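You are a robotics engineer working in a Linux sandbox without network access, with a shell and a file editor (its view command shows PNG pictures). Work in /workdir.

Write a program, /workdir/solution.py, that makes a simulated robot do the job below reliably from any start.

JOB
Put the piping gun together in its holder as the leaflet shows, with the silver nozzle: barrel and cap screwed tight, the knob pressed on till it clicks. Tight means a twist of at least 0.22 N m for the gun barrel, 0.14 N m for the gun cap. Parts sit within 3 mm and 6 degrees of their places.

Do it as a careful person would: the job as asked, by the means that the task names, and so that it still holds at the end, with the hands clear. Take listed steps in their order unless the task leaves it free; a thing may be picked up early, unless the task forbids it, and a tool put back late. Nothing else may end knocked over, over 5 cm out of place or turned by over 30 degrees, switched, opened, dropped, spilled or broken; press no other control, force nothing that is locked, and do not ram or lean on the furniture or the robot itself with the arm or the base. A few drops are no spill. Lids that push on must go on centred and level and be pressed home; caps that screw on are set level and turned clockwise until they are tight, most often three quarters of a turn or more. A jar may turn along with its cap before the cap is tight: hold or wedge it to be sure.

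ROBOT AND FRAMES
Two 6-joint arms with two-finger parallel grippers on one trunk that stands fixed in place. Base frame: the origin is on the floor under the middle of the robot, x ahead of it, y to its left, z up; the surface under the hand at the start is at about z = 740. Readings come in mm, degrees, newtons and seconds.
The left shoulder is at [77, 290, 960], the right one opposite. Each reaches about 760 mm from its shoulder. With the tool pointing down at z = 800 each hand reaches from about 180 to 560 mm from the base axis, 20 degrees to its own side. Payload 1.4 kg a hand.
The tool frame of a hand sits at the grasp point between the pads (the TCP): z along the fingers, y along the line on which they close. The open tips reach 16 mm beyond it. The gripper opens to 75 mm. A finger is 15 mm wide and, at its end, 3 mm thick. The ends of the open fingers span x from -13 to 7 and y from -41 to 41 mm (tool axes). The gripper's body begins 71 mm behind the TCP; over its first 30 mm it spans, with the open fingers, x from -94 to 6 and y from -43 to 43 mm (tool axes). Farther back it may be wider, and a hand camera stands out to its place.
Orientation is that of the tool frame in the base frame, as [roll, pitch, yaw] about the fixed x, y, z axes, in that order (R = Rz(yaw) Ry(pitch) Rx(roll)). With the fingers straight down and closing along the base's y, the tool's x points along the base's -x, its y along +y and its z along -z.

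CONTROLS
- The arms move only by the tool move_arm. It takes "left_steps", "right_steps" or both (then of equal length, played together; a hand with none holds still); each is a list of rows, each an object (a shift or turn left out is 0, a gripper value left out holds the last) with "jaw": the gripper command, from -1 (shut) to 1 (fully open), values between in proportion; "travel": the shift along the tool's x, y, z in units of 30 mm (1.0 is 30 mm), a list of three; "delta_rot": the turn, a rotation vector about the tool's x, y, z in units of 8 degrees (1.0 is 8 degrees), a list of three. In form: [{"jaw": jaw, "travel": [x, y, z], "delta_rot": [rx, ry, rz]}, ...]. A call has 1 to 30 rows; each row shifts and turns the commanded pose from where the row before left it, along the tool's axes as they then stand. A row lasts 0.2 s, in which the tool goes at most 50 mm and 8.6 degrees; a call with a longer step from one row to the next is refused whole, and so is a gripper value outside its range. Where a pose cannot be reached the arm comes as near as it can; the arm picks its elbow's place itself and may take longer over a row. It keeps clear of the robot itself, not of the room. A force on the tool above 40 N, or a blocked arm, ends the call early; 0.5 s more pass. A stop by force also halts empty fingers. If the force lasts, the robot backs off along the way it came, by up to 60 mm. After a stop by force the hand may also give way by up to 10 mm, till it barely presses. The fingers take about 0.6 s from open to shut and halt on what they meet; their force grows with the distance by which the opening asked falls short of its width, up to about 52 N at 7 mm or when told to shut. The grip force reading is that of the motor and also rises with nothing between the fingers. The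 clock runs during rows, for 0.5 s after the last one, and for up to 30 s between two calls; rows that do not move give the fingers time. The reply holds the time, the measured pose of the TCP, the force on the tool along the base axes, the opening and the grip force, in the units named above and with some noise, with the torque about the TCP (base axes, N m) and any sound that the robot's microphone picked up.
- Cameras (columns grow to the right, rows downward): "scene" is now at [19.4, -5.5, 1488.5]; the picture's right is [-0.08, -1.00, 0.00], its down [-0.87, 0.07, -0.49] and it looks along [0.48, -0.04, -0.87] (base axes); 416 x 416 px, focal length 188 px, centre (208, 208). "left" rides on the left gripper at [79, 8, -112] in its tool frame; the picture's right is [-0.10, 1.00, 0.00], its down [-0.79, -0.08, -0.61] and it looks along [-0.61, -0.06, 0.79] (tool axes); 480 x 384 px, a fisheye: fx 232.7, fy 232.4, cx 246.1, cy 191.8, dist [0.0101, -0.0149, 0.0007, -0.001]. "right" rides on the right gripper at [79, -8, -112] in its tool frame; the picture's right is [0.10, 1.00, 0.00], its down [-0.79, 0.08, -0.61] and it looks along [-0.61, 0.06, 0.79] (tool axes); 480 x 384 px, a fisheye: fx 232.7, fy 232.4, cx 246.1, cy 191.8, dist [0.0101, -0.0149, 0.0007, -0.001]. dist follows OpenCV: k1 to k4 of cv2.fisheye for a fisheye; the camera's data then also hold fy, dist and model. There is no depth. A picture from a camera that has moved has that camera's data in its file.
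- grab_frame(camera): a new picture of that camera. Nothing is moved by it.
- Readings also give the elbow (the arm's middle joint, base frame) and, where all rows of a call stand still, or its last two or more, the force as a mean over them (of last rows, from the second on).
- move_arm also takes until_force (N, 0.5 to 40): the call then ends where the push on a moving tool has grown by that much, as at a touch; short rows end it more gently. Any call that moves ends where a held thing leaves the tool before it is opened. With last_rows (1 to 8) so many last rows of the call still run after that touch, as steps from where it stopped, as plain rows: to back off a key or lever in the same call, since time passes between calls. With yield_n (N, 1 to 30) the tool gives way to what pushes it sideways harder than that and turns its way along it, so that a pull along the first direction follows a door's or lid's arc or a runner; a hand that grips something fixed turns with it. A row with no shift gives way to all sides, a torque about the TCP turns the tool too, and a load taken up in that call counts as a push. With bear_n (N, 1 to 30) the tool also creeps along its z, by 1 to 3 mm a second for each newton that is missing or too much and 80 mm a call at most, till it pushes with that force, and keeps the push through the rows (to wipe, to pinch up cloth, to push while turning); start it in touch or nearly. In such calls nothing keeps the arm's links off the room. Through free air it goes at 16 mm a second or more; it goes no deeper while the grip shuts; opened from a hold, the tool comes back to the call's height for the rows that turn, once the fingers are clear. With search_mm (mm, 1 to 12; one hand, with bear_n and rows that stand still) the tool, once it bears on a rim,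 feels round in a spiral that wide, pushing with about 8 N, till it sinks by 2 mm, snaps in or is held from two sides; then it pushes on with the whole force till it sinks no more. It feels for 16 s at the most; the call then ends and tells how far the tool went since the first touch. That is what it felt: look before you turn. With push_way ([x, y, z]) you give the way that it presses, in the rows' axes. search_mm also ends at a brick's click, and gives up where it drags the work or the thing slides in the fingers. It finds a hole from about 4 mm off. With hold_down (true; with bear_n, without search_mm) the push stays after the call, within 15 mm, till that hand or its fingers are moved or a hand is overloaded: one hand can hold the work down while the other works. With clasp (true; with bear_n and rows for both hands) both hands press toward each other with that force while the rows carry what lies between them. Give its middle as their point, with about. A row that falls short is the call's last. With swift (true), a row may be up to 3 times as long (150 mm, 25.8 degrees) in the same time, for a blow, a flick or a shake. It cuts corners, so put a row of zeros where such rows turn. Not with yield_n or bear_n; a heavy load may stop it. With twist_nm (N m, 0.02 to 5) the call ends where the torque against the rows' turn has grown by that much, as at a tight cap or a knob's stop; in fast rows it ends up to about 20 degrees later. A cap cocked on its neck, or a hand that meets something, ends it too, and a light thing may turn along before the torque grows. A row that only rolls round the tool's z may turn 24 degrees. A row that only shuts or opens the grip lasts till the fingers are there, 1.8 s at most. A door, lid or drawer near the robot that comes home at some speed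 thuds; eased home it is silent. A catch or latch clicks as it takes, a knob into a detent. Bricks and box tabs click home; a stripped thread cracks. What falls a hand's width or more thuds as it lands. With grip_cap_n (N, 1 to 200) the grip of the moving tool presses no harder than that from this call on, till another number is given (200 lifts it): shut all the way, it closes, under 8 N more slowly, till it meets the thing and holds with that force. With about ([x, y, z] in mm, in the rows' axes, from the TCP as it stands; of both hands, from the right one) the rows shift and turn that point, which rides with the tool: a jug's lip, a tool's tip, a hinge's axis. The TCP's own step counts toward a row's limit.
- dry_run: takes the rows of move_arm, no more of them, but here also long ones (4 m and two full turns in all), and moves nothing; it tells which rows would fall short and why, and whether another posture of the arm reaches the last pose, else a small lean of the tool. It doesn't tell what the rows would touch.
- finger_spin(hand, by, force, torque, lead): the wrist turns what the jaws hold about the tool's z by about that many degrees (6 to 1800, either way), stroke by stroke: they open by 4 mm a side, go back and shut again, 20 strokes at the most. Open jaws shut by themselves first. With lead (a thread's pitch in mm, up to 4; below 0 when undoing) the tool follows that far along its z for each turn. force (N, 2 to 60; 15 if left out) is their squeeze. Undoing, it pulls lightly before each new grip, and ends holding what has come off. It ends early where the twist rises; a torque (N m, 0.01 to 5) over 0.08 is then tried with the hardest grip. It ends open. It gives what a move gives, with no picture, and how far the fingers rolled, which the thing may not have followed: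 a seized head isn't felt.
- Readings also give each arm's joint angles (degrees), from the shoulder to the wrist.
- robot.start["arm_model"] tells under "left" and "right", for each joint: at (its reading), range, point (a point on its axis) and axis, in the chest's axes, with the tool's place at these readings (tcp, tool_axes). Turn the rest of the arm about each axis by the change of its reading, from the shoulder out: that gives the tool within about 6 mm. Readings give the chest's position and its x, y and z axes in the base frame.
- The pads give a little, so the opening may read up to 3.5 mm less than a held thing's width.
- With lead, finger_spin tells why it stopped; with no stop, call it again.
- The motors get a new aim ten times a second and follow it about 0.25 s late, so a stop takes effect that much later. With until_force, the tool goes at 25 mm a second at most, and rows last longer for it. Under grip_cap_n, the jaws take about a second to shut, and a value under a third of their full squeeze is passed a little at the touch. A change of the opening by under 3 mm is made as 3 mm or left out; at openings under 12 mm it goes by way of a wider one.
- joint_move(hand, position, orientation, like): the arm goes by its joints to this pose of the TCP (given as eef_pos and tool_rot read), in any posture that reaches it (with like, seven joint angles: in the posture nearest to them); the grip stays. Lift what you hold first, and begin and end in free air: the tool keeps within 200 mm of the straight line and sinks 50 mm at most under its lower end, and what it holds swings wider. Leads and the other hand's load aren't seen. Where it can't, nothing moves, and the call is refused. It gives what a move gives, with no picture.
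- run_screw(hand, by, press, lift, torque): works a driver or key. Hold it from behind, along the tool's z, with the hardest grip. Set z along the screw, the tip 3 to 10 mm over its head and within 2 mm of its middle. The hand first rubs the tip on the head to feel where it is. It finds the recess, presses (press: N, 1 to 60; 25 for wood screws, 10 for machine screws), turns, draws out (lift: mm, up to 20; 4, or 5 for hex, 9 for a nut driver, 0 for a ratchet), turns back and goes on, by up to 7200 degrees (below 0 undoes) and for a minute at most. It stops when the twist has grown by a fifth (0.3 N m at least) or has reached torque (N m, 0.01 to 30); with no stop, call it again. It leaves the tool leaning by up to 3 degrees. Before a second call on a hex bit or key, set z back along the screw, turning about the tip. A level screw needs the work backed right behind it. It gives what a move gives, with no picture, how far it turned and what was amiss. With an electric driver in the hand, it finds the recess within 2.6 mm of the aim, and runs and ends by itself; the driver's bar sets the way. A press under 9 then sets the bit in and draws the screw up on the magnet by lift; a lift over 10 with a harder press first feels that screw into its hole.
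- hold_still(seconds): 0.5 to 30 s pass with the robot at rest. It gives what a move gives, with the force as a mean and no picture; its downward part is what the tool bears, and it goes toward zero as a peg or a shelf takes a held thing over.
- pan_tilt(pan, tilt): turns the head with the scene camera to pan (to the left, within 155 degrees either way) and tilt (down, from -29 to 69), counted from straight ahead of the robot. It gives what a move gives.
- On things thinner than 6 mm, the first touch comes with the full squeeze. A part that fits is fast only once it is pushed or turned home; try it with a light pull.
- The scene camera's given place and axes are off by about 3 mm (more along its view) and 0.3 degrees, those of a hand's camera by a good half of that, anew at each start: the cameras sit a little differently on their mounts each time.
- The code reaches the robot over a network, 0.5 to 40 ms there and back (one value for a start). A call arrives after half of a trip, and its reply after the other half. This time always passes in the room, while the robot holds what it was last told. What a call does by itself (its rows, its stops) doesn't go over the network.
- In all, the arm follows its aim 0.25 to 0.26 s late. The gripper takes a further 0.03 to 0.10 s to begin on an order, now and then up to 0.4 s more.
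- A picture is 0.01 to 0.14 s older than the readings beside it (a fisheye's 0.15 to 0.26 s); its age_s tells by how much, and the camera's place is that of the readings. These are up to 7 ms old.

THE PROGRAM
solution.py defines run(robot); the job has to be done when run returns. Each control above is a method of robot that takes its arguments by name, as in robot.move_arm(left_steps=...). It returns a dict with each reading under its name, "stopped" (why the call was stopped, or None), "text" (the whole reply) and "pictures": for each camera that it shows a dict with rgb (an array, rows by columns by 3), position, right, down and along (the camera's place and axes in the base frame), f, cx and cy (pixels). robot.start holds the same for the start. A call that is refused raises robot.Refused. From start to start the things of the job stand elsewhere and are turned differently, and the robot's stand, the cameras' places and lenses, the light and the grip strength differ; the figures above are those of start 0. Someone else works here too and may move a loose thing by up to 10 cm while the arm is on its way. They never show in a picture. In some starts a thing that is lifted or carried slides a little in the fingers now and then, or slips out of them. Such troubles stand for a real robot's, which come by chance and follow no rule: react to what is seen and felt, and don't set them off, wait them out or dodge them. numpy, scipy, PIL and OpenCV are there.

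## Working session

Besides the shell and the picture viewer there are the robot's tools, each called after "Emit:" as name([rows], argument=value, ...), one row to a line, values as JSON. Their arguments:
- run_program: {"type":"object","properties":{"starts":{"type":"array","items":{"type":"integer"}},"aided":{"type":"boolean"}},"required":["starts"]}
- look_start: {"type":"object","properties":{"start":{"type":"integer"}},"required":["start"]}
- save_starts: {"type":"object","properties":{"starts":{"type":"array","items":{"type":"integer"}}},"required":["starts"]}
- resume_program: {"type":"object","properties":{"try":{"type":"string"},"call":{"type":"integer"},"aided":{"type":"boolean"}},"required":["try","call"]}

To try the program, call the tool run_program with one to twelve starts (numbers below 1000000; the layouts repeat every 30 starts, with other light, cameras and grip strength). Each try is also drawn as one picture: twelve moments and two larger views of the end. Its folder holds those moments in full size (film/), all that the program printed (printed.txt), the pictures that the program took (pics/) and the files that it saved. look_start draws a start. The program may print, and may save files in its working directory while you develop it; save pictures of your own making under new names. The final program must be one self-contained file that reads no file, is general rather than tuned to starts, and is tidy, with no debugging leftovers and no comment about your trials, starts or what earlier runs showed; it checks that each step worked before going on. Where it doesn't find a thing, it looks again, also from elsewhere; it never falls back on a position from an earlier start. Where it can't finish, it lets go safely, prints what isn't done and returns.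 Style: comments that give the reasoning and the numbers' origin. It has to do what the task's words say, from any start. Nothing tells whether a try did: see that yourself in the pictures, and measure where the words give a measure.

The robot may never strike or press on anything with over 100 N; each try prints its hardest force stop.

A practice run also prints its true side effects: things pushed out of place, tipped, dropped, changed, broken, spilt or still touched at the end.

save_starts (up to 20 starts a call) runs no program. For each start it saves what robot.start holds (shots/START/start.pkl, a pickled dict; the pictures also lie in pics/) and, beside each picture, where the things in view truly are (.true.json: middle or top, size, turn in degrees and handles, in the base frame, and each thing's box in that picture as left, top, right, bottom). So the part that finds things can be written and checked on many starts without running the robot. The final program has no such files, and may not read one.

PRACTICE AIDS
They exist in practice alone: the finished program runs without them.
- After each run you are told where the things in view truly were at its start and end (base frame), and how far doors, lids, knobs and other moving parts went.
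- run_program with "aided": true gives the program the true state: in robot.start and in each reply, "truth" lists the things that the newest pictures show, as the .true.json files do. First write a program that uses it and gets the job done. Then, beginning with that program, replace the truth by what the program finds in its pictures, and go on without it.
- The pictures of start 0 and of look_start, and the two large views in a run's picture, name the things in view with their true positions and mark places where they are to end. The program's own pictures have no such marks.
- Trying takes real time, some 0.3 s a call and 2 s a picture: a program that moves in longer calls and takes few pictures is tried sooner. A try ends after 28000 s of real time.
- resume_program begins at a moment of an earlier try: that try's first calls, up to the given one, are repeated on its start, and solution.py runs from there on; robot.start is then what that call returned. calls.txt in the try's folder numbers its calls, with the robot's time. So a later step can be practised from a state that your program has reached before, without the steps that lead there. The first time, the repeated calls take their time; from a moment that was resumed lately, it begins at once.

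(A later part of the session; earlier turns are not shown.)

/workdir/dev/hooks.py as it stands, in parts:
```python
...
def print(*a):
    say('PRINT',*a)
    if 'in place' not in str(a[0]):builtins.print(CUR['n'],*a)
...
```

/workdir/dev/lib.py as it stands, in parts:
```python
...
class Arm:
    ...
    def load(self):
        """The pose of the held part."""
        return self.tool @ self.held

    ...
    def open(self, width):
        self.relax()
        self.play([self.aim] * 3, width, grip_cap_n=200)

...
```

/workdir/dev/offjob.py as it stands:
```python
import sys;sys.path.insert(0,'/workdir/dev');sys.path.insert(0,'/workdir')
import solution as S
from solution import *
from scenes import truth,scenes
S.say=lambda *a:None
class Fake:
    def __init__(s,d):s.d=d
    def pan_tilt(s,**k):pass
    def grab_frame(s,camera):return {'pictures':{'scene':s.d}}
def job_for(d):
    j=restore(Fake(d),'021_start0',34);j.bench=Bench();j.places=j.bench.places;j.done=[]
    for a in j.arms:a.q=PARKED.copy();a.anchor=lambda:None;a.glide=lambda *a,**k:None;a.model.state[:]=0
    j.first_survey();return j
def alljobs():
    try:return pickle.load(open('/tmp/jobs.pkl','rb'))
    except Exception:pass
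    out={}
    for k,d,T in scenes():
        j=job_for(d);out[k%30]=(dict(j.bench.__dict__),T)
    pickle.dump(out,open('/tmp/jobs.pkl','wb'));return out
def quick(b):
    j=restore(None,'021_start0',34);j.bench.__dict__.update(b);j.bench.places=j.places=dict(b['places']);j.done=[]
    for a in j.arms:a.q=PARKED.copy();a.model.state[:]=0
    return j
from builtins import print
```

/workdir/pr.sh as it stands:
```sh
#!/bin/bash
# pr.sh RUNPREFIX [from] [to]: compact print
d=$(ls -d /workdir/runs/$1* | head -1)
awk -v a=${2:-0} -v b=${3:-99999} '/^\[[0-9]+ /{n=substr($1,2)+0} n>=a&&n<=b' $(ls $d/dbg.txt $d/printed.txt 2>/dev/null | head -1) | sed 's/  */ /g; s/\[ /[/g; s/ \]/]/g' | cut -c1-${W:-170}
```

Emit:
resume_program(try="035_start239", call=187, aided=true)

```text
start 239: the program ran to its end; ended at 602 s after 182 calls; force stops 0; side effects: none; picture: runs/039_start239/film.png
truly, at the start (base frame, mm): gun collar middle [227.0, 260.0, 752.0], turned 168.0 degrees; round nozzle middle [269.0, 63.0, 757.0], turned 25.0 degrees; gun plunger middle [260.0, 172.0, 807.0], turned -2.0 degrees; dose sleeve middle [559.0, 140.0, 751.0], turned 56.0 degrees; gun barrel middle [457.0, 24.0, 760.0], turned -99.0 degrees; gun cap middle [448.0, -89.0, 749.0], turned 115.0 degrees; gun knob middle [519.0, -64.0, 752.0], turned -170.0 degrees; star nozzle middle [375.0, 254.0, 762.0], turned -90.0 degrees; nozzle block middle [375.0, 290.0, 750.0], turned -90.0 degrees; mill crank middle [290.0, 590.0, 749.0], turned 0.0 degrees
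truly, at the end (base frame, mm): gun collar middle [385.0, 100.0, 802.0], turned 150.0 degrees; round nozzle middle [292.0, -192.0, 757.0], turned 124.0 degrees; gun plunger middle [260.0, 172.0, 807.0], turned -2.0 degrees; dose sleeve middle [559.0, 140.0, 751.0], turned 56.0 degrees; gun barrel middle [457.0, 24.0, 760.0], turned -99.0 degrees; gun cap middle [448.0, -89.0, 749.0], turned 115.0 degrees; gun knob middle [519.0, -64.0, 752.0], turned -170.0 degrees; mill crank middle [290.0, 590.0, 749.0], turned 0.0 degrees; thumb nut middle [280.0, 675.0, 748.0], turned -90.0 degrees; long shaft roller middle [403.0, 632.0, 770.0], turned 16.0 degrees; nozzle block middle [375.0, 290.0, 750.0], turned -90.0 degrees; thumb nut middle [280.0, 735.0, 748.0], turned -90.0 degrees; star nozzle middle [375.0, 254.0, 762.0], turned -90.0 degrees; roller rest middle [445.0, 655.0, 747.0], turned -90.0 degrees; short shaft roller middle [487.0, 655.0, 770.0], turned 1.0 degrees
220 Trouble: the nozzle has to be taken anew.
244 Trouble: stopped in row 4 (right hand): the held thing left the tool; the commanded pose is now the measured one.
282 Trouble: the nozzle has to be taken anew.
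304 Trouble: stopped in row 4 (right hand): the held thing left the tool; the commanded pose is now the measured one.
327 Trouble: stopped in row 4 (right hand): the held thing left the tool; the commanded pose is now the measured one.
365 Trouble: the nozzle has to be taken anew.
```

```bash
cd /workdir && W=170 ./pr.sh 039_start239 187 250
```

```text
[187 0] > add nozzle
[187 0] SNAP 
[187 0] > find nozzle
[187 0] > survey
[190 298] > inspect nozzle
[193 305] around 0.99 overlap 0.88
[193 305] recognise nozzle [327.7 62.7 756.2] tilt 180 head -3 truth [326.0, 63.0, 757.0] yaw 143.0 tilt 180
[196 310] around 0.99 overlap 0.87
[196 310] recognise nozzle [327.5 63.5 756.3] tilt 180 head -65 truth [326.0, 63.0, 757.0] yaw 143.0 tilt 180
[196 310] < inspect True
[196 310] > pick nozzle
[201 327] fit nozzle 0.63 d [-0.38 -0.06 0.38 0.02 0. 0.01] mid [325.9 61.4 755.9] tilt 179.7 [326.0, 63.0, 757.0] yaw 143.0 tilt 180
[204 330] fit nozzle 0.68 d [-0.47 0.44 0.1 -0.02 -0.02 -0.02] mid [326.4 61.8 755.8] tilt 179.7 [326.0, 63.0, 757.0] yaw 143.0 tilt 180
[209 342] fit nozzle 0.65 d [-0.88 0.28 0.76 0.03 0.16 0.] mid [323.8 58.3 793.4] tilt 179.1 [323.0, 59.0, 794.0] yaw 145.0 tilt 180
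[209 342] fit nozzle 0.65 d [-0.88 0.28 0.76 0.03 0.16 0.] mid [323.8 58.3 793.4] tilt 179.1 [323.0, 59.0, 794.0] yaw 145.0 tilt 180
[209 342] load nozzle moved [-0. -0.3 1.1 -0.1 0.1 0.1] 
[209 342] > put_on right
[209 342] > put_down right
[212 346] fit nozzle 0.57 d [0.61 -1.27 -0.31 -0.44 -0.28 0.] mid [377.5 -187.9 799.9] tilt 179.7 [380.0, -187.0, 800.0] yaw 125.0 tilt 180
[212 346] fit nozzle 0.58 d [0.61 -1.28 -0.31 -0.4 -0.3 0.] mid [377.5 -187.9 799.9] tilt 179.7 [380.0, -187.0, 800.0] yaw 125.0 tilt 180
[212 346] load nozzle moved [0.7 -0.2 -2.2 -0. -0.6 0.] 
[217 351] sink nozzle right gap 0.25 away 5.27 side 1.10 pitch 46 Fz 2.80
[217 351] > let_go right
[220 354] < put_on TROUBLE the nozzle has to be taken anew
[220 354] < add TROUBLE the nozzle has to be taken anew
[220 354] PRINT Trouble: the nozzle has to be taken anew.
[220 354] > recover nozzle
[223 358] > add nozzle
[223 358] SNAP 
[223 358] > find nozzle
[223 358] > survey
[226 363] > inspect nozzle
[229 370] around 1.00 overlap 0.85
[229 370] recognise nozzle [390.1 -185.7 757.1] tilt 180 head 36 truth [391.0, -186.0, 757.0] yaw 126.0 tilt 180
[232 374] around 1.00 overlap 0.87
[232 374] recognise nozzle [392.7 -184.8 756.3] tilt 180 head -96 truth [391.0, -186.0, 757.0] yaw 126.0 tilt 180
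[232 374] < inspect True
[232 374] > pick nozzle
[235 382] fit nozzle 0.95 d [-0.18 -1.05 -1.54 -0.25 0.15 0.02] mid [390.9 -185.8 757.8] tilt 179.8 [391.0, -186.0, 757.0] yaw 126.0 tilt 180
[238 384] fit nozzle 0.99 d [-0.39 0.16 -0.34 -0.09 0.02 0.03] mid [391.3 -185.6 758.1] tilt 179.7 [391.0, -186.0, 757.0] yaw 126.0 tilt 180
[244 398] !! move_arm stopped in row 4 (right hand): the held thing left the tool; the commanded pose is now the measured one {'stopped in row 4 (right hand)': 'the held 
[244 398] < pick TROUBLE stopped in row 4 (right hand): the held thing left the tool; the commanded pose is now the measured one
[244 398] < add TROUBLE stopped in row 4 (right hand): the held thing left the tool; the commanded pose is now the measured one
[244 398] PRINT Trouble: stopped in row 4 (right hand): the held thing left the tool; the commanded pose is now the measured one.
[244 398] > recover nozzle
[248 403] > add nozzle
[248 403] SNAP 
[248 403] > find nozzle
[248 403] > survey
```

```bash
cd /workdir && cat src/30_shapes.py; cat src/70_bench.py
```

```text
# ---------------------------------------------------------------- shapes of the things

class Shape:
    """What a camera sees of a thing (its edges), what it hides, and the room that it takes.

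    lines: (from, to[, facing]); rings: (radius, z[, 1 or -1 if only its near or far half shows]);
    stripes: dark rings painted on the side; flanks: (r0, z0, r1, z1), outlines of a cone;
    inside: tells which points lie in the material; blocks: (centre, half size, is round).
    """

    def __init__(self, inside, blocks, lines=(), rings=(), stripes=(), flanks=(), pitch=1.5):
        self.inside, self.blocks, self.flanks, self.pitch = inside, blocks, flanks, pitch
        rows = []
        for a, b, *facing in lines:
            a, b = np.array(a, float), np.array(b, float)
            for t in self.stations(norm(b - a)):
                rows.append([*(a + t * (b - a)), *unit(b - a), *(facing or [(0, 0, 0)])[0], 0])
        for dark, group in enumerate((rings, stripes)):
            for r, z, *half in group:
                for a in np.linspace(0, 2 * np.pi, int(2 * np.pi * r / pitch), endpoint=False):
                    out = np.array([np.cos(a), np.sin(a), 0])
                    rows.append([*(r * out + z * Z), *np.cross(Z, out), *out * sum(half), dark])
        self.rows = np.array(rows)

    def stations(self, length):
        return np.linspace(0, 1, max(2, int(length / self.pitch)) + 2)[1:-1]

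    def edges(self, eye):
        """Points, directions and stripe marks of the edges that face the eye."""
        rows = [self.rows[((eye - self.rows[:, :3]) * self.rows[:, 6:9]).sum(1) >= 0]]
        for r0, z0, r1, z1 in self.flanks:
            c = (r0 + (r1 - r0) * (eye[2] - z0) / (z1 - z0)) / (np.hypot(*eye[:2]) + 1e-9)
            for sign in (-1, 1) if abs(c) < 1 else ():
                a = np.arctan2(eye[1], eye[0]) + sign * np.arccos(c)
                out = np.array([np.cos(a), np.sin(a), 0])
                low, high = r0 * out + z0 * Z, r1 * out + z1 * Z
                rows.append([[*(low + t * (high - low)), *unit(high - low), 0, 0, 0, 0]
                             for t in self.stations(z1 - z0)])
        rows = np.vstack(rows)
        return rows[:, :3], rows[:, 3:6], rows[:, 9] > 0


def turned(profile, blocks, trim=None, **edges):
    """A round part from its (r, z) section; blocks are (radius, z from, z to)."""
    # The section is drawn at 4 cells a mm and shrunk by 0.5 mm, so an edge does not hide itself.
    grid = np.zeros((600, 140), np.uint8)
    cv2.fillPoly(grid, [np.round((np.array(profile) + [0, 2]) * 64).astype(np.int32)], 1, shift=4)
    grid = cv2.erode(grid, np.ones((5, 5), np.uint8), borderType=cv2.BORDER_REPLICATE) > 0

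    def inside(P):
        i = np.clip((P[..., 2] * 4 + 8.5).astype(int), 0, 599)
        j = np.minimum((np.hypot(P[..., 0], P[..., 1]) * 4 + .5).astype(int), 139)
        return grid[i, j] & trim(P) if trim else grid[i, j]

    return Shape(inside, [((0, 0, (a + b) / 2), (r, r, (b - a) / 2), True) for r, a, b in blocks],
                 **edges)


def rectangle(x, y):
    return np.array([(x, y), (-x, y), (-x, -y), (x, -y)])


def hexagon(across):
    a = np.radians(np.arange(0, 360, 60))
    return across / np.sqrt(3) * np.c_[np.cos(a), np.sin(a)]


def across_flats(P):
    x, y = np.abs(P[..., 0]), np.abs(P[..., 1])
    return np.maximum(2 * y, np.sqrt(3) * x + y)


def loop(corners, z):
    return [((*a, z), (*b, z)) for a, b in zip(corners, np.roll(corners, 1, 0))]


def posts(corners, z0, z1):
    return [((*a, z0), (*a, z1)) for a in corners]


def holder_shape():
    """A foot plate with two ears, two walls, and a top plate with a six-sided pocket and a hole."""
    def inside(P):
        x, y, z = np.abs(P[..., 0]), np.abs(P[..., 1]), P[..., 2]
        top = ((np.maximum(x, y) < 35.5) & (z > 43.4) & (z < 57.2) & (np.hypot(x, y) > 16.2)
               & ((z < 48.3) | (across_flats(P) > 51 + 2 * np.maximum(0, z - 55.1))))
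        walls = (x < 33.2) & (y > 27.8) & (y < 34.2) & (z < 44)
        return top | walls | (z < 3.2) & ((x < 39.2) & (y < 44.2) | (x < 11.7) & (y < 66.5))

    lines = (loop(rectangle(36, 36), 57.7) + posts(rectangle(36, 36), 42.9, 57.7)
             + loop(hexagon(53.9), 57.7) + loop(hexagon(50), 55.6)
             + posts(rectangle(33.7, 34.7), 3.7, 42.9) + posts(rectangle(33.7, 27.3), 3.7, 42.9))
    for s in (-1, 1):
        lines.append(((36 * s, -36, 42.9), (36 * s, 36, 42.9)))
        # Of a thin plate's two edges only the one that borders on the table is sharp.
        for a, b, out, thick in (((39.8 * s, -44.8), (39.8 * s, 44.8), s * X, 3.7),
                                 ((12.2, 44.8 * s), (39.8, 44.8 * s), s * Y, 3.7),
                                 ((-12.2, 44.8 * s), (-39.8, 44.8 * s), s * Y, 3.7),
                                 ((-12.2, 67 * s), (12.2, 67 * s), s * Y, 3),
                                 ((12.2, 44.8 * s), (12.2, 67 * s), X, 3),
                                 ((-12.2, 44.8 * s), (-12.2, 67 * s), -X, 3)):
            lines += [((*a, 0), (*b, 0), out), ((*a, thick), (*b, thick), -out)]
    return Shape(inside, [((0, 0, 29), (36, 36, 28.7), False), ((0, 0, 2), (40, 45, 2), False),
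                          ((0, 0, 3), (12, 67, 4), False)],
                 lines, rings=[(15.7, 48.7), (15.7, 42.9)], pitch=2)


# Sizes in mm, from edge fits to the hand cameras' pictures. A part's z runs up its axis from its
# lower end, as it sits in the finished gun.
SHAPES = {
    "holder": holder_shape(),
    "collar": turned(
        [(15, 0), (30, 0), (30, 22), (20.6, 22), (20.6, 4), (15, 4)], [(27, 0, 22)],
        trim=lambda P: across_flats(P) < 48,
        lines=loop(hexagon(49.2), 0) + loop(hexagon(49.2), 22) + posts(hexagon(49.2), 0, 22),
        rings=[(20.9, 22, 1), (20.5, 21.4, -1), (15, 4, 1), (15, 0, -1)]),
    "nozzle": turned(
        [(4.6, 0), (6.1, 0), (14.2, 31.1), (19.5, 31.1), (19.5, 32.8), (12.3, 32.8)],
        [(8, 0, 10), (11, 10, 20), (14, 20, 31), (19.5, 31, 33)],
        rings=[(19.5, 32.8), (19.5, 31.1, 1), (12.3, 32.8), (6.1, 0)], flanks=[(6.1, 0, 14.2, 31.1)]),
    "barrel": turned(
        [(0, 0), (20.2, 0), (20.2, 89.5), (0, 89.5)], [(20, 0, 90)],
        rings=[(19.4, 0, -1), (19.4, 89.5, -1), (20.2, 1.7, 1), (20.2, 19.8), (20.2, 77.6),
               (20.2, 87.2, 1), (13, 0), (19, 89.5)],
        stripes=[(20.25, z) for z in (30, 40, 50, 60, 70)], flanks=[(20.2, 1.7, 20.2, 87.2)]),
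    "plunger": turned(
        [(0, 0), (14.5, 0), (16.8, 2.3), (16.8, 13.8), (6, 13.8), (6, 134), (0, 134)],
        [(17, 0, 14), (6, 14, 135)],
        rings=[(14.5, 0), (16.8, 13.8), (4.8, 133.7, -1)], stripes=[(17.1, 7.2)],
        flanks=[(16.7, 2.3, 16.7, 13.8), (6, 13.8, 6, 133)]),
    "cap": turned(
        [(21, 0), (25.9, 0), (25.9, 16), (23.9, 17.3), (6.5, 17.3), (6.5, 15), (21, 15)],
        [(26, 0, 18)],
        rings=[(25.9, 0), (23.9, 17.3, -1), (6.5, 17.3)], flanks=[(25.9, 0, 25.9, 16)]),
    "sleeve": turned(
        [(6.6, 0), (11.4, 0), (11.4, 21.9), (7, 21.9), (6.6, 21)], [(11.5, 0, 22)],
        rings=[(11.3, 0), (11.4, 21.9), (7, 21.9, 1), (6.6, 21, -1)],
        flanks=[(11.3, 0, 11.4, 21.9)], pitch=1),
    "knob": turned(
        [(0, 0), (12.3, 0), (12.3, 9.2), (16.9, 9.2), (16.9, 19.1), (14, 22.2), (0, 22.2)],
        [(12.5, 0, 9), (17, 9, 23)],
        rings=[(12.3, 0), (16.9, 9.2), (16.9, 19.1), (14, 22.2)],
        flanks=[(16.9, 9.2, 16.9, 19.1), (12.3, 0, 12.3, 9.2)], pitch=1),
}


# ---------------------------------------------------------------- free space

# Balls (x, y, z, radius) in the tool's frame. A finger's y counts outward from its pad.
FINGER_BALLS = np.array([(6, 1.5, 15, 1.5), (-1, 1.5, 15, 1.5), (3, 2, 6, 4), (-7, 2, 5, 4),
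                         (1, 3, -6, 6), (-14, 3, -6, 6), (-1, 5, -22, 8), (-23, 5, -22, 9),
                         (-5, 11, -48, 13), (-26, 11, -46, 13), (-46, 11, -56, 13),
                         (-78, 10, -68, 14)], float)
BODY_BALLS = np.array([(x, y, -87, 18) for x in (-78, -55, -33, -10) for y in (-27, 0, 27)]
                      + [(-84, y, -72, 17) for y in (-28, 0, 28)]
                      + [(-44, 0, z, 47) for z in (-125, -165, -205)]
                      + [(20, 0, -130, 22), (52, 0, -128, 20)], float)
CAMERA_RADIUS = 24
# The forearm, and the motor that juts out from the wrist, by the link whose frame they are in.
ARM_BALLS = {2: np.array([(x, 0, 60, 45) for x in (105, 175, 245)]), 3: np.array([(68, 0, -74, 50)])}
# The robot's own body: the head's mast, and the slab on which the arms stand.
MAST, SLAB = (shift(0, 0, 1120), (40, 40, 380), True), (shift(0, 0, 825), (150, 425, 25), False)
UPPER_ARM_RADIUS = 44
# The hand as dry_run keeps it off the slab and the upper arm: as though wide open, and 4 mm to spare.
GUARD = np.array([(x, s * y, z, r) for s in (-1, 1) for x, y, z, r in (
    (0, 38, 8, 24), (-15, 30, -33, 45), (-3, 47, -53, 33), (-83, 51, -60, 33), (-47, 36, -55, 45),
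    (-44, 0, -98, 63), (-44, 0, -165, 55), (88, 0, -121, 30))], float)


def finger_balls(width):
    return np.vstack([(FINGER_BALLS + [0, width / 2, 0, 0]) * [1, s, 1, 1] for s in (-1, 1)])


def distance_from(points, pose, half, is_round):
    """From a box or an upright cylinder; below 0 inside it."""
    P = np.abs(carry(inverse(pose), points))
    if is_round:
        P[..., 0], P[..., 1] = np.hypot(P[..., 0], P[..., 1]), 0
    return norm(np.maximum(P - half, 0)) + np.minimum((P - half).max(-1), 0)


class Bench:
    """Where things are: the known ones by name and pose, all else as two maps of covered ground."""

    def __init__(self):
        self.places = {}
        self.open_cells = None       # cells of the map on which a part may lie
        self.tall = None             # cells that something tall covers
        self.foreign = np.zeros(MAP_SIZE, bool)      # cells next to the mill's small parts
        self.clutter = []            # (distance to the nearest covered cell, height)
        self.rng = np.random.default_rng(0)

    def map_table(self, top, covered):
        # Only the leaflets and the mill's body are over 130 mm across both ways.
        tall = cv2.morphologyEx(covered.astype(np.uint8), cv2.MORPH_OPEN, np.ones((33, 33)))
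        self.tall = ndimage.binary_dilation(tall, iterations=4) & covered
        self.open_cells = top & ~self.tall

    def map_clutter(self, low):
        # The nozzle block and the mill's small parts are some 40 mm high, the leaflets 270.
        self.clutter = [(ndimage.distance_transform_edt(~cells) * MAP_CELL, TABLE + height)
                        for cells, height in ((low, 42), (self.tall, 270)) if cells.any()]

    def fence_off(self):
        """What lies far out to begin with is the mill's, whose crank could pass for a fallen nozzle."""
        far = norm(map_cells() - self.places["holder"][:2, 3]) > 410
        for aside, _ in self.clutter:
            self.foreign |= far & (aside < 40)

    def free_spots(self, name, wanted):
        """Three bare places of the table, well apart and as near as may be to the wanted one."""
        spots = map_cells()[ndimage.binary_erosion(self.open_cells, iterations=18)]
        room = self.gaps(np.c_[spots, np.full(len(spots), TABLE + 10)], name) - length_of(name) / 2
        merit = np.minimum(room, 80) - norm(spots - wanted) / 5
        found = []
        for _ in range(3):
            found.append(spots[merit.argmax()])
            merit[norm(spots - found[-1]) < 70] = -np.inf
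        return found

    def distances(self, points):
        """name: the distance of each point from that thing."""
        found = {"table": points[..., 2] - TABLE}
        for k, (aside, top) in enumerate(self.clutter):
            found[k] = np.hypot(on_map(aside, points), np.maximum(points[..., 2] - top, 0))
        blocks = [(name, pose @ shift(centre), half, is_round) for name, pose in self.places.items()
                  for centre, half, is_round in SHAPES[name].blocks]
        for name, *block in blocks + [("robot", *MAST), ("robot", *SLAB)]:
            found[name] = np.minimum(found.get(name, np.inf), distance_from(points, *block))
        return found

    def gaps(self, points, name):
        """The distance of each point from all that stands on the table but the named part."""
        return np.min([d for n, d in self.distances(points).items() if n not in (name, "table")], 0)

    def room(self, arm, q, width, near=(), load=None):
        """The arm's clearance in each posture. Fingers and load may touch the things in near."""
        frames = arm.model.links(q)
        close = [finger_balls(width)]
        if load is not None:
            name, held = load
            for centre, (r, _, h), _ in SHAPES[name].blocks:
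                for z in np.linspace(-h, h, int(h / 10) + 2):
                    ring = np.c_[hexagon(r * np.sqrt(3)), np.full(6, z)] + centre
                    close.append(np.c_[carry(held, ring), np.full(6, 2)])
        close = np.vstack(close)
        balls = np.vstack([close, BODY_BALLS, [*carry(arm.model.mount, -10 * Z), CAMERA_RADIUS]])
        groups = {-1: balls, **ARM_BALLS}
        points = np.concatenate([carry(frames[k], group[:, :3]) for k, group in groups.items()], -2)
        radii = np.vstack(list(groups.values()))[:, 3]
        gaps = [(distance - radii)[..., len(close) if name in near else 0:]
                for name, distance in self.distances(points).items()]
        # The robot keeps clear of itself by its own readings, which want only a quarter of the margin.
        frames = links(arm.side, q)
        own = carry(inverse(frames[1]) @ frames[-1], GUARD[:, :3])
        own[..., 2] -= np.clip(own[..., 2], 0, UPPER_ARM)
        own = np.minimum(norm(own) - UPPER_ARM_RADIUS,
                         distance_from(carry(frames[-1], GUARD[:, :3]), *SLAB))
        return np.min([gap.min(-1) for gap in gaps + [4 * (own - GUARD[:, 3])]], 0)

    def costs(self, arm, tools, rise, width, near=(), load=None, least=2):
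        """How awkward it is to work at each of these poses, coming down by rise; inf if impossible."""
        q = np.array([arm.model.angles(shift(0, 0, z) @ tools)
                      for z in np.linspace(0, rise, int(np.ceil(rise / 30)) + 1)])
        reach, cost = joint_room(q).min(0), np.full(len(tools), np.inf)
        ok = reach > 3
        if ok.any():
            q = q[:, ok]
            room = self.room(arm, q, width, near, load).min(0)
            cost[ok] = np.where(room < least, np.inf,
                                2 * ramp(reach[ok], 18, 3) ** 2 + 4 * ramp(room, least + 22, least) ** 2
                                + (q[0, :, 5] / 90) ** 2 + ((q[0, :, 4] - 90) / 45) ** 2
                                + ramp(q[0, :, 0], 30, 70)       # reaching across the robot's middle
                                + sum(2 * ramp(norm(q[0] - bad), 30, 10) for bad in arm.mishaps))
        return cost

    def route(self, arm, goal, width):
        """Postures that lead to the goal with room to spare: the shortest way over a random roadmap."""
        load = (arm.holds, arm.held) if arm.holds else None
        ends = np.array([arm.q, goal])
        tools, ends_room = arm.model.tool(ends), self.room(arm, ends, width, load=load)
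        # Stops on the way: above or behind either end, drawn in from it toward the shoulder, and
        # between the two with the arm raised.
        rng = self.rng
        rise = rng.uniform(10, 150, (40, 1, 1))
        inward = (SHOULDER * [1, arm.side, 1] - tools[:, :3, 3]) * (1, 1, 0)
        drawn = shift(rng.uniform(0, .5, (20, 1, 1)) * inward + rng.uniform(0, 90, (20, 1, 1)) * Z) @ tools
        lifted = (shift(rise * Z) @ tools @ shift(-rise * Z * rng.uniform(0, 2, (40, 1, 1)) ** 2)
                  @ turn(1, -rise[..., 0] * rng.uniform(0, .15, (40, 1))))
        between = ends[0] + rng.uniform(-.1, 1.1, (120, 1)) * (goal - ends[0]) + rng.uniform(
            0, 1, (120, 1)) * rng.normal((0, -20, -5, 0, 0, 0), (10, 10, 14, 18, 12, 12), (120, 6))
        near_ends = arm.model.angles(np.vstack([shift(rise[:8] * Z) @ tools, lifted, drawn]))
        stops = np.vstack([near_ends.reshape(-1, 6), between])
        stops = stops[joint_room(stops) > 2]

        for margin, slope, tries in ((25, .25, 250), (12, .1, 500), (4, 0, 2500)):
            def is_free(q):
                # Near an end that has less room than the margin, as much as it has will do.
                away = norm(arm.model.tool(q)[:, None, :3, 3] - tools[:, :3, 3])
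                need = np.minimum((ends_room - 1 + slope * away).min(-1), margin)
                return self.room(arm, q, width, load=load) >= need

            nodes = np.vstack([ends, stops[is_free(stops)]])
            length = norm((nodes[:, None] - nodes) * (1, 1, 1, .8, .6, .5)) + 12    # 12 for a halt
            tested = set()
            for _ in range(tries):
                total, before = csgraph.dijkstra(length, indices=1, return_predecessors=True)
                if total[0] > 1e4:
                    break
                path = [0]
                while path[-1] != 1:
                    path.append(before[path[-1]])
                for a, b in zip(path, path[1:]):
                    count = int(np.abs(nodes[a] - nodes[b]).max() / 1.5) + 2
                    if (a, b) not in tested and not is_free(np.linspace(nodes[a], nodes[b], count)).all():
                        length[a, b] = length[b, a] = 1e5
                        break
                    tested.add((a, b))
                else:
                    return nodes[path[1:]]
        raise Trouble("no free way for the arm")
```

```bash
cd /workdir && sed -n 1,75p src/60_survey.py
```

```text
# ---------------------------------------------------------------- finding things by colour

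TABLE = 740.
MAP_ORIGIN, MAP_CELL, MAP_SIZE = np.array([0., -800.]), 4., (250, 400)   # what the arms can sweep
TINT = {"holder": "dark", "collar": "pink", "nozzle": "grey", "barrel": "white",
        "plunger": "white", "cap": "pink", "sleeve": "green", "knob": "pink"}
# A lying part, by its shape: the height of its origin over the table, and the slope of its axis.
RIMS = {"collar": [(24.5, 0)], "nozzle": [(5.6, 23.3)], "barrel": [(20, 0)], "plunger": [(17, -4.7)],
        "cap": [(25.9, 0)], "sleeve": [(11.3, 0)], "knob": [(16.9, 0), (11, 26.6)]}


def map_cells():
    return MAP_ORIGIN + MAP_CELL * np.moveaxis(np.indices(MAP_SIZE), 0, -1)


def on_map(cells, points):
    return Picture.lookup(cells, (points[..., 1::-1] - MAP_ORIGIN[::-1]) / MAP_CELL)


def length_of(name):
    return max(centre[2] + half[2] for centre, half, _ in SHAPES[name].blocks)


def middle_of(name, pose):
    return carry(pose, Z * length_of(name) / 2)


def end_for_end(name):
    return shift(0, 0, length_of(name)) @ turn(1, 180)


def top_toward(name, pose, eye):
    """1 where a part's top faces the eye, -1 where its foot does, 0 where its side does."""
    return unit(eye - middle_of(name, pose)) @ pose[:3, 2]


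def is_lying(pose):
    return abs(pose[2, 2]) < .7


def as_laid_out(name, pose):
    """Parts are laid out on the bare table, standing as they go into the gun; only the barrel lies."""
    tilt, height = (90, 20) if name == "barrel" else (0, 0)
    return abs(angle_between(pose[:3, 2], Z) - tilt) < 5 and pose[2, 3] - TABLE < height + 7


def hull_points(block):
    centre, (x, y, z), is_round = block
    corners = hexagon(2 * x * .93) if is_round else rectangle(x, y)
    return np.vstack([np.c_[corners, np.full(len(corners), s * z)] for s in (-1, 1)]) + centre


def resting_poses(name, step, nod=0):
    """The ways in which a thing can rest on the table, with its middle over the origin.

    With nod, the top of a lying part dips by so many degrees.
    """
    ways = [turn(2, a) for a in range(0, 180, step)] if name == "holder" else [np.eye(4)]
    if name not in ("holder", "plunger", "sleeve"):
        ways.append(end_for_end(name))
    for radius, slope in RIMS.get(name, ()):
        lying = shift(0, 0, radius + nod / 3) @ turn(1, 90 - slope + nod) @ turn(2, 30)
        ways += [turn(2, a) @ lying for a in range(0, 360, step)]
    return [shift(*-middle_of(name, T)[:2], TABLE) @ T for T in ways]


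def propped_poses(name):
    """Ways in which a fallen part may lean against something, or lie on the nozzle block, 20 high."""
    ways = [turn(2, a) @ turn(1, tilt) for tilt in range(0, 181, 15)
            for a in np.linspace(0, 360, 1 + int(24 * np.sin(np.radians(tilt))), endpoint=False)]
    return [shift(0, 0, TABLE + z - carry(T, skin(name))[:, 2].min()) @ T for T in ways for z in (0, 20)]
```

```bash
cd /workdir && python - <<'E'
import pickle,numpy as np
np.set_printoptions(precision=1,suppress=True,linewidth=200)
d=pickle.load(open('runs/039_start239/log.pkl','rb'))
for e in d['log']:
    if e['kind']=='move' and e['w']<45:
        T=e['tool'];print(e['n'],e['t'],e['arm'],e['w'],(T@[1,0,9,1])[:3],'z',T[:3,2].round(2)*10,'x_z',round(T[2,0],2),e['F'],e['holds'])
E
W=170 ./pr.sh 039_start239 250 400 | grep -v "around\|SNAP\|> find\|> survey\|> inspect\|< inspect\|< add\|> recover\|> add" | head -70
```

```text
206 339.2 right 22.0 [325.9  61.7 758.5] z [ 5.4  4.5 -7.1] x_z -0.71 [-0.8, 0.3, 0.6] None
207 340.6 right 21.7 [322.9  57.5 796.8] z [ 5.4  4.4 -7.2] x_z -0.7 [0.1, 1.0, -1.9] nozzle
210 345.2 right 21.7 [ 378.8 -186.8  802.6] z [ 6.5  2.4 -7.2] x_z -0.7 [1.6, 0.3, -0.2] nozzle
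213 347.4 right 21.7 [ 382.1 -186.9  769.3] z [ 6.6  2.4 -7.1] x_z -0.7 [0.4, 0.0, 1.0] nozzle
214 348.4 right 21.7 [ 384.1 -187.8  760.3] z [ 6.5  2.4 -7.2] x_z -0.7 [1.5, 0.0, -1.0] nozzle
215 349.1 right 21.7 [ 385.7 -187.4  759.4] z [ 6.6  2.4 -7.1] x_z -0.7 [0.4, 0.3, 0.8] nozzle
216 349.8 right 21.7 [ 388.4 -186.6  759.1] z [ 6.7  2.4 -7. ] x_z -0.71 [-0.5, -0.4, 2.2] nozzle
217 350.6 right 21.7 [ 389.8 -186.2  758.9] z [ 6.7  2.5 -7. ] x_z -0.72 [0.3, -0.2, 2.8] nozzle
218 351.5 right 21.7 [ 389.2 -186.2  759.2] z [ 6.7  2.5 -7. ] x_z -0.72 [0.5, -0.2, -1.2] nozzle
243 395.7 right 21.3 [ 391.9 -185.   761.6] z [-3.9  3.2 -8.7] x_z 0.5 [0.2, 0.2, 0.4] None
244 397.8 right 0.0 [ 389.2 -185.4  797.1] z [-4.   3.2 -8.6] x_z 0.51 [0.2, 0.0, 0.1] nozzle
245 398.9 right 0.0 [ 389.4 -185.4  797.1] z [-4.   3.2 -8.6] x_z 0.51 [0.9, 0.2, -0.5] nozzle
246 399.8 right 0.0 [ 389.4 -185.4  797.1] z [-4.   3.2 -8.6] x_z 0.51 [0.2, -0.2, -0.1] None
267 438.1 right 22.8 [ 386.1 -185.3  757.9] z [-2.2 -1.4 -9.7] x_z 0.26 [-1.6, -0.1, 0.7] None
268 439.4 right 22.8 [ 383.5 -185.9  799.3] z [-2.3 -1.4 -9.6] x_z 0.27 [-1.9, 0.2, 0.2] nozzle
271 442.2 right 22.8 [ 290.3 -195.9  801.5] z [-2.2 -1.5 -9.6] x_z 0.27 [1.2, 0.2, -0.6] nozzle
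274 444.4 right 22.8 [ 291.5 -194.6  769.3] z [-2.1 -1.4 -9.7] x_z 0.26 [0.4, -0.5, -1.3] nozzle
275 445.4 right 22.8 [ 289.3 -192.   761. ] z [-2.1 -1.5 -9.7] x_z 0.26 [0.1, 1.8, -0.6] nozzle
276 446.1 right 22.8 [ 288.3 -192.1  758.7] z [-2.2 -1.5 -9.7] x_z 0.26 [0.1, -0.5, 0.0] nozzle
277 446.9 right 22.8 [ 288.6 -191.9  757.7] z [-2.2 -1.5 -9.7] x_z 0.26 [-0.6, -0.7, 2.4] nozzle
278 447.6 right 22.8 [ 288.4 -192.   757.4] z [-2.2 -1.5 -9.6] x_z 0.26 [-0.8, -0.4, 2.2] nozzle
279 448.3 right 22.8 [ 288.7 -191.8  757.2] z [-2.2 -1.5 -9.7] x_z 0.26 [-0.5, 1.2, 4.5] nozzle
280 449.3 right 22.8 [ 288.3 -192.2  758. ] z [-2.2 -1.5 -9.6] x_z 0.26 [-0.8, -0.1, 0.0] nozzle
303 493.6 right 22.8 [ 288.4 -191.2  760. ] z [-4.9 -0.9 -8.7] x_z 0.5 [0.9, -0.6, 1.1] None
304 495.3 right 0.0 [ 288.8 -190.5  798.1] z [-5.  -0.9 -8.6] x_z 0.5 [-1.7, -0.3, 1.6] nozzle
305 496.4 right 0.0 [ 288.8 -190.2  798.2] z [-5.  -0.9 -8.6] x_z 0.5 [-0.6, -0.2, -0.4] nozzle
306 497.4 right 0.0 [ 288.8 -190.2  798.2] z [-5.  -0.9 -8.6] x_z 0.5 [0.1, 0.1, -0.2] None
326 535.0 right 21.7 [ 285.9 -191.2  761.6] z [-4.3  2.5 -8.7] x_z 0.5 [-0.8, 0.2, 0.8] None
327 536.7 right 0.0 [ 285.7 -191.1  799.9] z [-4.4  2.5 -8.6] x_z 0.5 [-2.2, -0.3, 0.1] nozzle
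328 537.9 right 0.0 [ 285.7 -191.1  800. ] z [-4.4  2.5 -8.6] x_z 0.5 [1.3, 0.1, -0.7] nozzle
329 538.8 right 0.0 [ 285.8 -191.   800.1] z [-4.4  2.5 -8.6] x_z 0.5 [0.8, -0.2, -0.8] None
350 579.6 right 22.4 [ 278.2 -190.   759.2] z [-2.5 -4.3 -8.7] x_z 0.5 [-0.1, -0.6, 0.8] None
351 581.0 right 21.7 [ 276.7 -190.6  801.4] z [-2.5 -4.3 -8.7] x_z 0.5 [2.7, 1.5, -1.1] nozzle
354 583.4 right 21.7 [ 291.  -193.   805.7] z [-3.1 -3.9 -8.7] x_z 0.5 [-1.3, -0.4, -0.4] nozzle
357 585.6 right 21.7 [ 291.2 -192.9  771.9] z [-3.2 -3.9 -8.6] x_z 0.51 [-1.1, -0.9, 1.1] nozzle
358 586.5 right 21.7 [ 291.3 -192.9  762.6] z [-3.2 -3.9 -8.6] x_z 0.51 [-0.3, -0.5, -0.3] nozzle
359 587.3 right 21.7 [ 291.  -193.   761.1] z [-3.2 -3.9 -8.6] x_z 0.51 [-0.5, -0.9, 1.4] nozzle
360 588.0 right 21.7 [ 290.9 -192.9  761. ] z [-3.2 -3.9 -8.6] x_z 0.51 [-0.8, 0.0, 1.0] nozzle
361 588.7 right 21.7 [ 290.7 -193.   760.9] z [-3.3 -3.9 -8.6] x_z 0.51 [0.0, 0.0, 2.7] nozzle
362 589.5 right 21.7 [ 291.1 -192.8  760.2] z [-3.3 -3.9 -8.6] x_z 0.51 [-2.3, -0.7, 5.4] nozzle
363 590.4 right 21.7 [ 290.6 -192.8  761. ] z [-3.3 -3.9 -8.6] x_z 0.51 [1.5, -0.3, -0.2] nozzle
[255 415] recognise nozzle [389.5 -184.2 756.3] tilt 180 head 86 truth 
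[258 420] recognise nozzle [387.6 -184.8 757.5] tilt 180 head -130 truth 
[258 420] > pick nozzle
[261 426] fit nozzle 0.56 d [-0.12 0.21 0.19 0.01 -0.05 -0.01] mid [387.7 -184.6 757.3] tilt 179.9 
[264 428] fit nozzle 0.58 d [0.03 -0.1 0.23 -0.05 0.03 0.01] mid [387.7 -184.7 757.1] tilt 180.0 
[270 440] fit nozzle 0.71 d [-0.92 -0.13 0.68 -0.73 0.27 0.] mid [385.9 -184.9 797.7] tilt 179.1 [386.0, -185.0, 798.0] yaw 136.0 tilt 179
[270 440] fit nozzle 0.71 d [-0.92 -0.13 0.67 -0.74 0.27 0.] mid [385.9 -184.9 797.7] tilt 179.1 [386.0, -185.0, 798.0] yaw 136.0 tilt 179
[270 440] load nozzle moved [-0.9 -0.4 0.5 -0.7 -0.1 -0.2] 
[270 440] > put_on right
[270 440] > put_down right
[273 443] fit nozzle 0.66 d [-0.89 -0.13 0.42 -0.71 0.33 0.] mid [292.1 -195. 800.1] tilt 179.7 [292.0, -195.0, 800.0] yaw 136.0 tilt 180
[273 443] fit nozzle 0.66 d [-0.9 -0.13 0.44 -0.7 0.32 0.] mid [292.2 -195. 800.1] tilt 179.7 [292.0, -195.0, 800.0] yaw 136.0 tilt 180
[273 443] load nozzle moved [0.1 0. -0.2 -0. 0.1 -0.] 
[279 448] sink nozzle right gap -0.51 away -0.14 side -1.49 pitch 15 Fz 4.50
[279 448] > let_go right
[282 452] < put_on TROUBLE the nozzle has to be taken anew
[282 452] PRINT Trouble: the nozzle has to be taken anew.
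[291 468] recognise nozzle [291.8 -190.7 756.4] tilt 180 head 2 truth [291.0, -191.0, 757.0] yaw 137.0 tilt 180
[294 474] recognise nozzle [291.4 -190.2 757.2] tilt 180 head -29 truth [291.0, -191.0, 757.0] yaw 137.0 tilt 180
[294 474] > pick nozzle
[297 481] fit nozzle 0.97 d [0.82 -0.73 -0.88 -0.16 0.21 -0.04] mid [290.5 -190.9 758.1] tilt 179.9 [291.0, -191.0, 757.0] yaw 137.0 tilt 180
[300 483] fit nozzle 0.97 d [-0.11 0.27 -0.31 -0.12 0.04 -0.] mid [290.6 -190.6 758.4] tilt 179.8 [291.0, -191.0, 757.0] yaw 137.0 tilt 180
[304 495] !! move_arm stopped in row 4 (right hand): the held thing left the tool; the commanded pose is now the measured one {'stopped in row 4 (right hand)': 'the held 
[304 495] < pick TROUBLE stopped in row 4 (right hand): the held thing left the tool; the commanded pose is now the measured one
[304 495] PRINT Trouble: stopped in row 4 (right hand): the held thing left the tool; the commanded pose is now the measured one.
[315 512] recognise nozzle [290. -191.9 756.1] tilt 180 head -66 truth 
[318 516] recognise nozzle [289.2 -191.8 756.7] tilt 180 head 28 truth 
[318 516] > pick nozzle
[321 524] fit nozzle 0.94 d [1.18 0.13 -1.64 -0.16 0.13 -0.08] mid [288. -191.7 758.3] tilt 179.8 
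[324 526] fit nozzle 0.98 d [-0.3 -0.06 -0.49 -0.06 0.03 -0.01] mid [288.3 -191.7 758.8] tilt 179.7 
[327 537] !! move_arm stopped in row 4 (right hand): the held thing left the tool; the commanded pose is now the measured one {'stopped in row 4 (right hand)': 'the held 
[327 537] < pick TROUBLE stopped in row 4 (right hand): the held thing left the tool; the commanded pose is now the measured one
[327 537] PRINT Trouble: stopped in row 4 (right hand): the held thing left the tool; the commanded pose is now the measured one.
[338 554] recognise nozzle [278.9 -189. 757.3] tilt 180 head -95 truth [279.0, -189.0, 757.0] yaw 136.0 tilt 180
[341 560] recognise nozzle [280.7 -188.4 756.7] tilt 180 head -35 truth [279.0, -189.0, 757.0] yaw 136.0 tilt 180
[341 560] > pick nozzle
[344 567] fit nozzle 0.81 d [1.28 -0.18 -1. 0.17 0.03 0.02] mid [279.4 -188.7 757.7] tilt 179.8 [279.0, -189.0, 757.0] yaw 136.0 tilt 180
[347 569] fit nozzle 0.93 d [0.11 -0.06 -0.25 -0.08 -0.03 -0.03] mid [279.3 -188.7 757.9] tilt 179.9 [279.0, -189.0, 757.0] yaw 136.0 tilt 180
[353 582] fit nozzle 0.87 d [0.03 -0.51 2.07 -0.52 -0.4 0.] mid [277.8 -189.6 797.9] tilt 179.5 [278.0, -190.0, 797.0] yaw 133.0 tilt 179
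[353 582] fit nozzle 0.87 d [0.03 -0.51 2.06 -0.52 -0.4 0.] mid [277.8 -189.6 798.] tilt 179.5 [278.0, -190.0, 797.0] yaw 133.0 tilt 179
[353 582] load nozzle moved [-0.8 -0.2 1.9 0.1 -0.6 0.] 
[353 582] > put_on right
[353 582] > put_down right
[356 584] fit nozzle 0.71 d [0.03 -0.49 2.24 -0.48 -0.4 0.] mid [292.1 -192.2 802.] tilt 179.3 [292.0, -192.0, 802.0] yaw 124.0 tilt 179
[356 584] fit nozzle 0.71 d [0.03 -0.49 2.26 -0.48 -0.39 0.] mid [292.1 -192.2 802.] tilt 179.4 [292.0, -192.0, 802.0] yaw 124.0 tilt 179
[356 584] load nozzle moved [-0.1 0. 0.2 0. 0. 0.] 
[362 590] sink nozzle right gap 0.15 away 0.03 side 0.11 pitch 31 Fz 5.40
[362 590] > let_go right
[365 593] < put_on TROUBLE the nozzle has to be taken anew
[365 593] PRINT Trouble: the nozzle has to be taken anew.
[369 602] cpu 28.30
```

```bash
cd /workdir && grep -n "nod" src/*.py dev/*.py | grep -v "^dev/lib" | grep -v nodes; cat dev/t_feas.py; grep -n "def skin" -A10 src/*.py
```

```text
src/60_survey.py:55:def resting_poses(name, step, nod=0):
src/60_survey.py:58:    With nod, the top of a lying part dips by so many degrees.
src/60_survey.py:64:        lying = shift(0, 0, radius + nod / 3) @ turn(1, 90 - slope + nod) @ turn(2, 30)
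src/80_job.py:478:        ways += [(way, 4) for way in resting_poses(name, 30, nod=12) if is_lying(way) and name in MOUTHS]
from offjob import *
import time
def kind(j,n):
    w=j.places[n]
    g=j.choose_grip(n)
    if not g:
        if j.in_the_way(n):return None,'NONEroom'
        arm,tool,way=j.plan_nudge(n)
        if not arm:return None,'NONE!!'
        j.places[n]=shift(50*way)@w;g=j.choose_grip(n);j.places[n]=w
        return None,'NONEnudge'+('' if g else '??')
    held=inverse(g.tool)@w
    room=j.bench.costs(g.arm,g.tool[None],45,g.width,(n,'table'))[0]<np.inf
    if j.approaches(g.arm,n,held)[1].min()<np.inf:return g,'' if room else 'tight'
    return g,('TURN' if any(j.direct_grip(n,p) for p in j.parkings(g.arm,n,held)) else 'SPARE')+('' if room else 'tight')
if __name__=='__main__':
  for k,(b,T) in sorted(alljobs().items()):
    j=quick(b);out=[]
    for n in PARTS:
        if n not in j.places:out.append(n+' MISSING');continue
        for w in [j.places[n]]+([j.places[n]@end_for_end("barrel")] if n=='barrel' else []):
            j.places[n]=w;g,s=kind(j,n)
            out.append(('%s%s%d'%(n[:1],g.arm.name[0].upper(),angle_between(g.tool[:3,2],-w[:3,2]))+('n' if g.width<opening(n) else '') if g else n)+s)
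        if n in('barrel','cap','knob'):
            try:j.plan_stroke(n)
            except Trouble:out.append('(NOSTROKE)')
        j.places[n]=j.home(PARTS[n].seat);j.done.append(n)
    print(k,' '.join(out),flush=True)
src/60_survey.py:77:def skin(name):
src/60_survey.py-78-    """Points all over a thing's surface; the nozzle's cone is left out, for it mirrors the table."""
src/60_survey.py-79-    grid = np.moveaxis(np.mgrid[-42:43:1.5, -69:70:1.5, -.8:137:1.5], 0, -1)
src/60_survey.py-80-    solid = SHAPES[name].inside(grid)
src/60_survey.py-81-    points = grid[solid & ~ndimage.binary_erosion(solid)]
src/60_survey.py-82-    return points[points[:, 2] > 24] if name == "nozzle" else points
src/60_survey.py-83-
src/60_survey.py-84-
src/60_survey.py-85-class Colours:
src/60_survey.py-86-    """A picture's colours as ratios to the table's, which takes out the light's and the lens's cast."""
src/60_survey.py-87-
```

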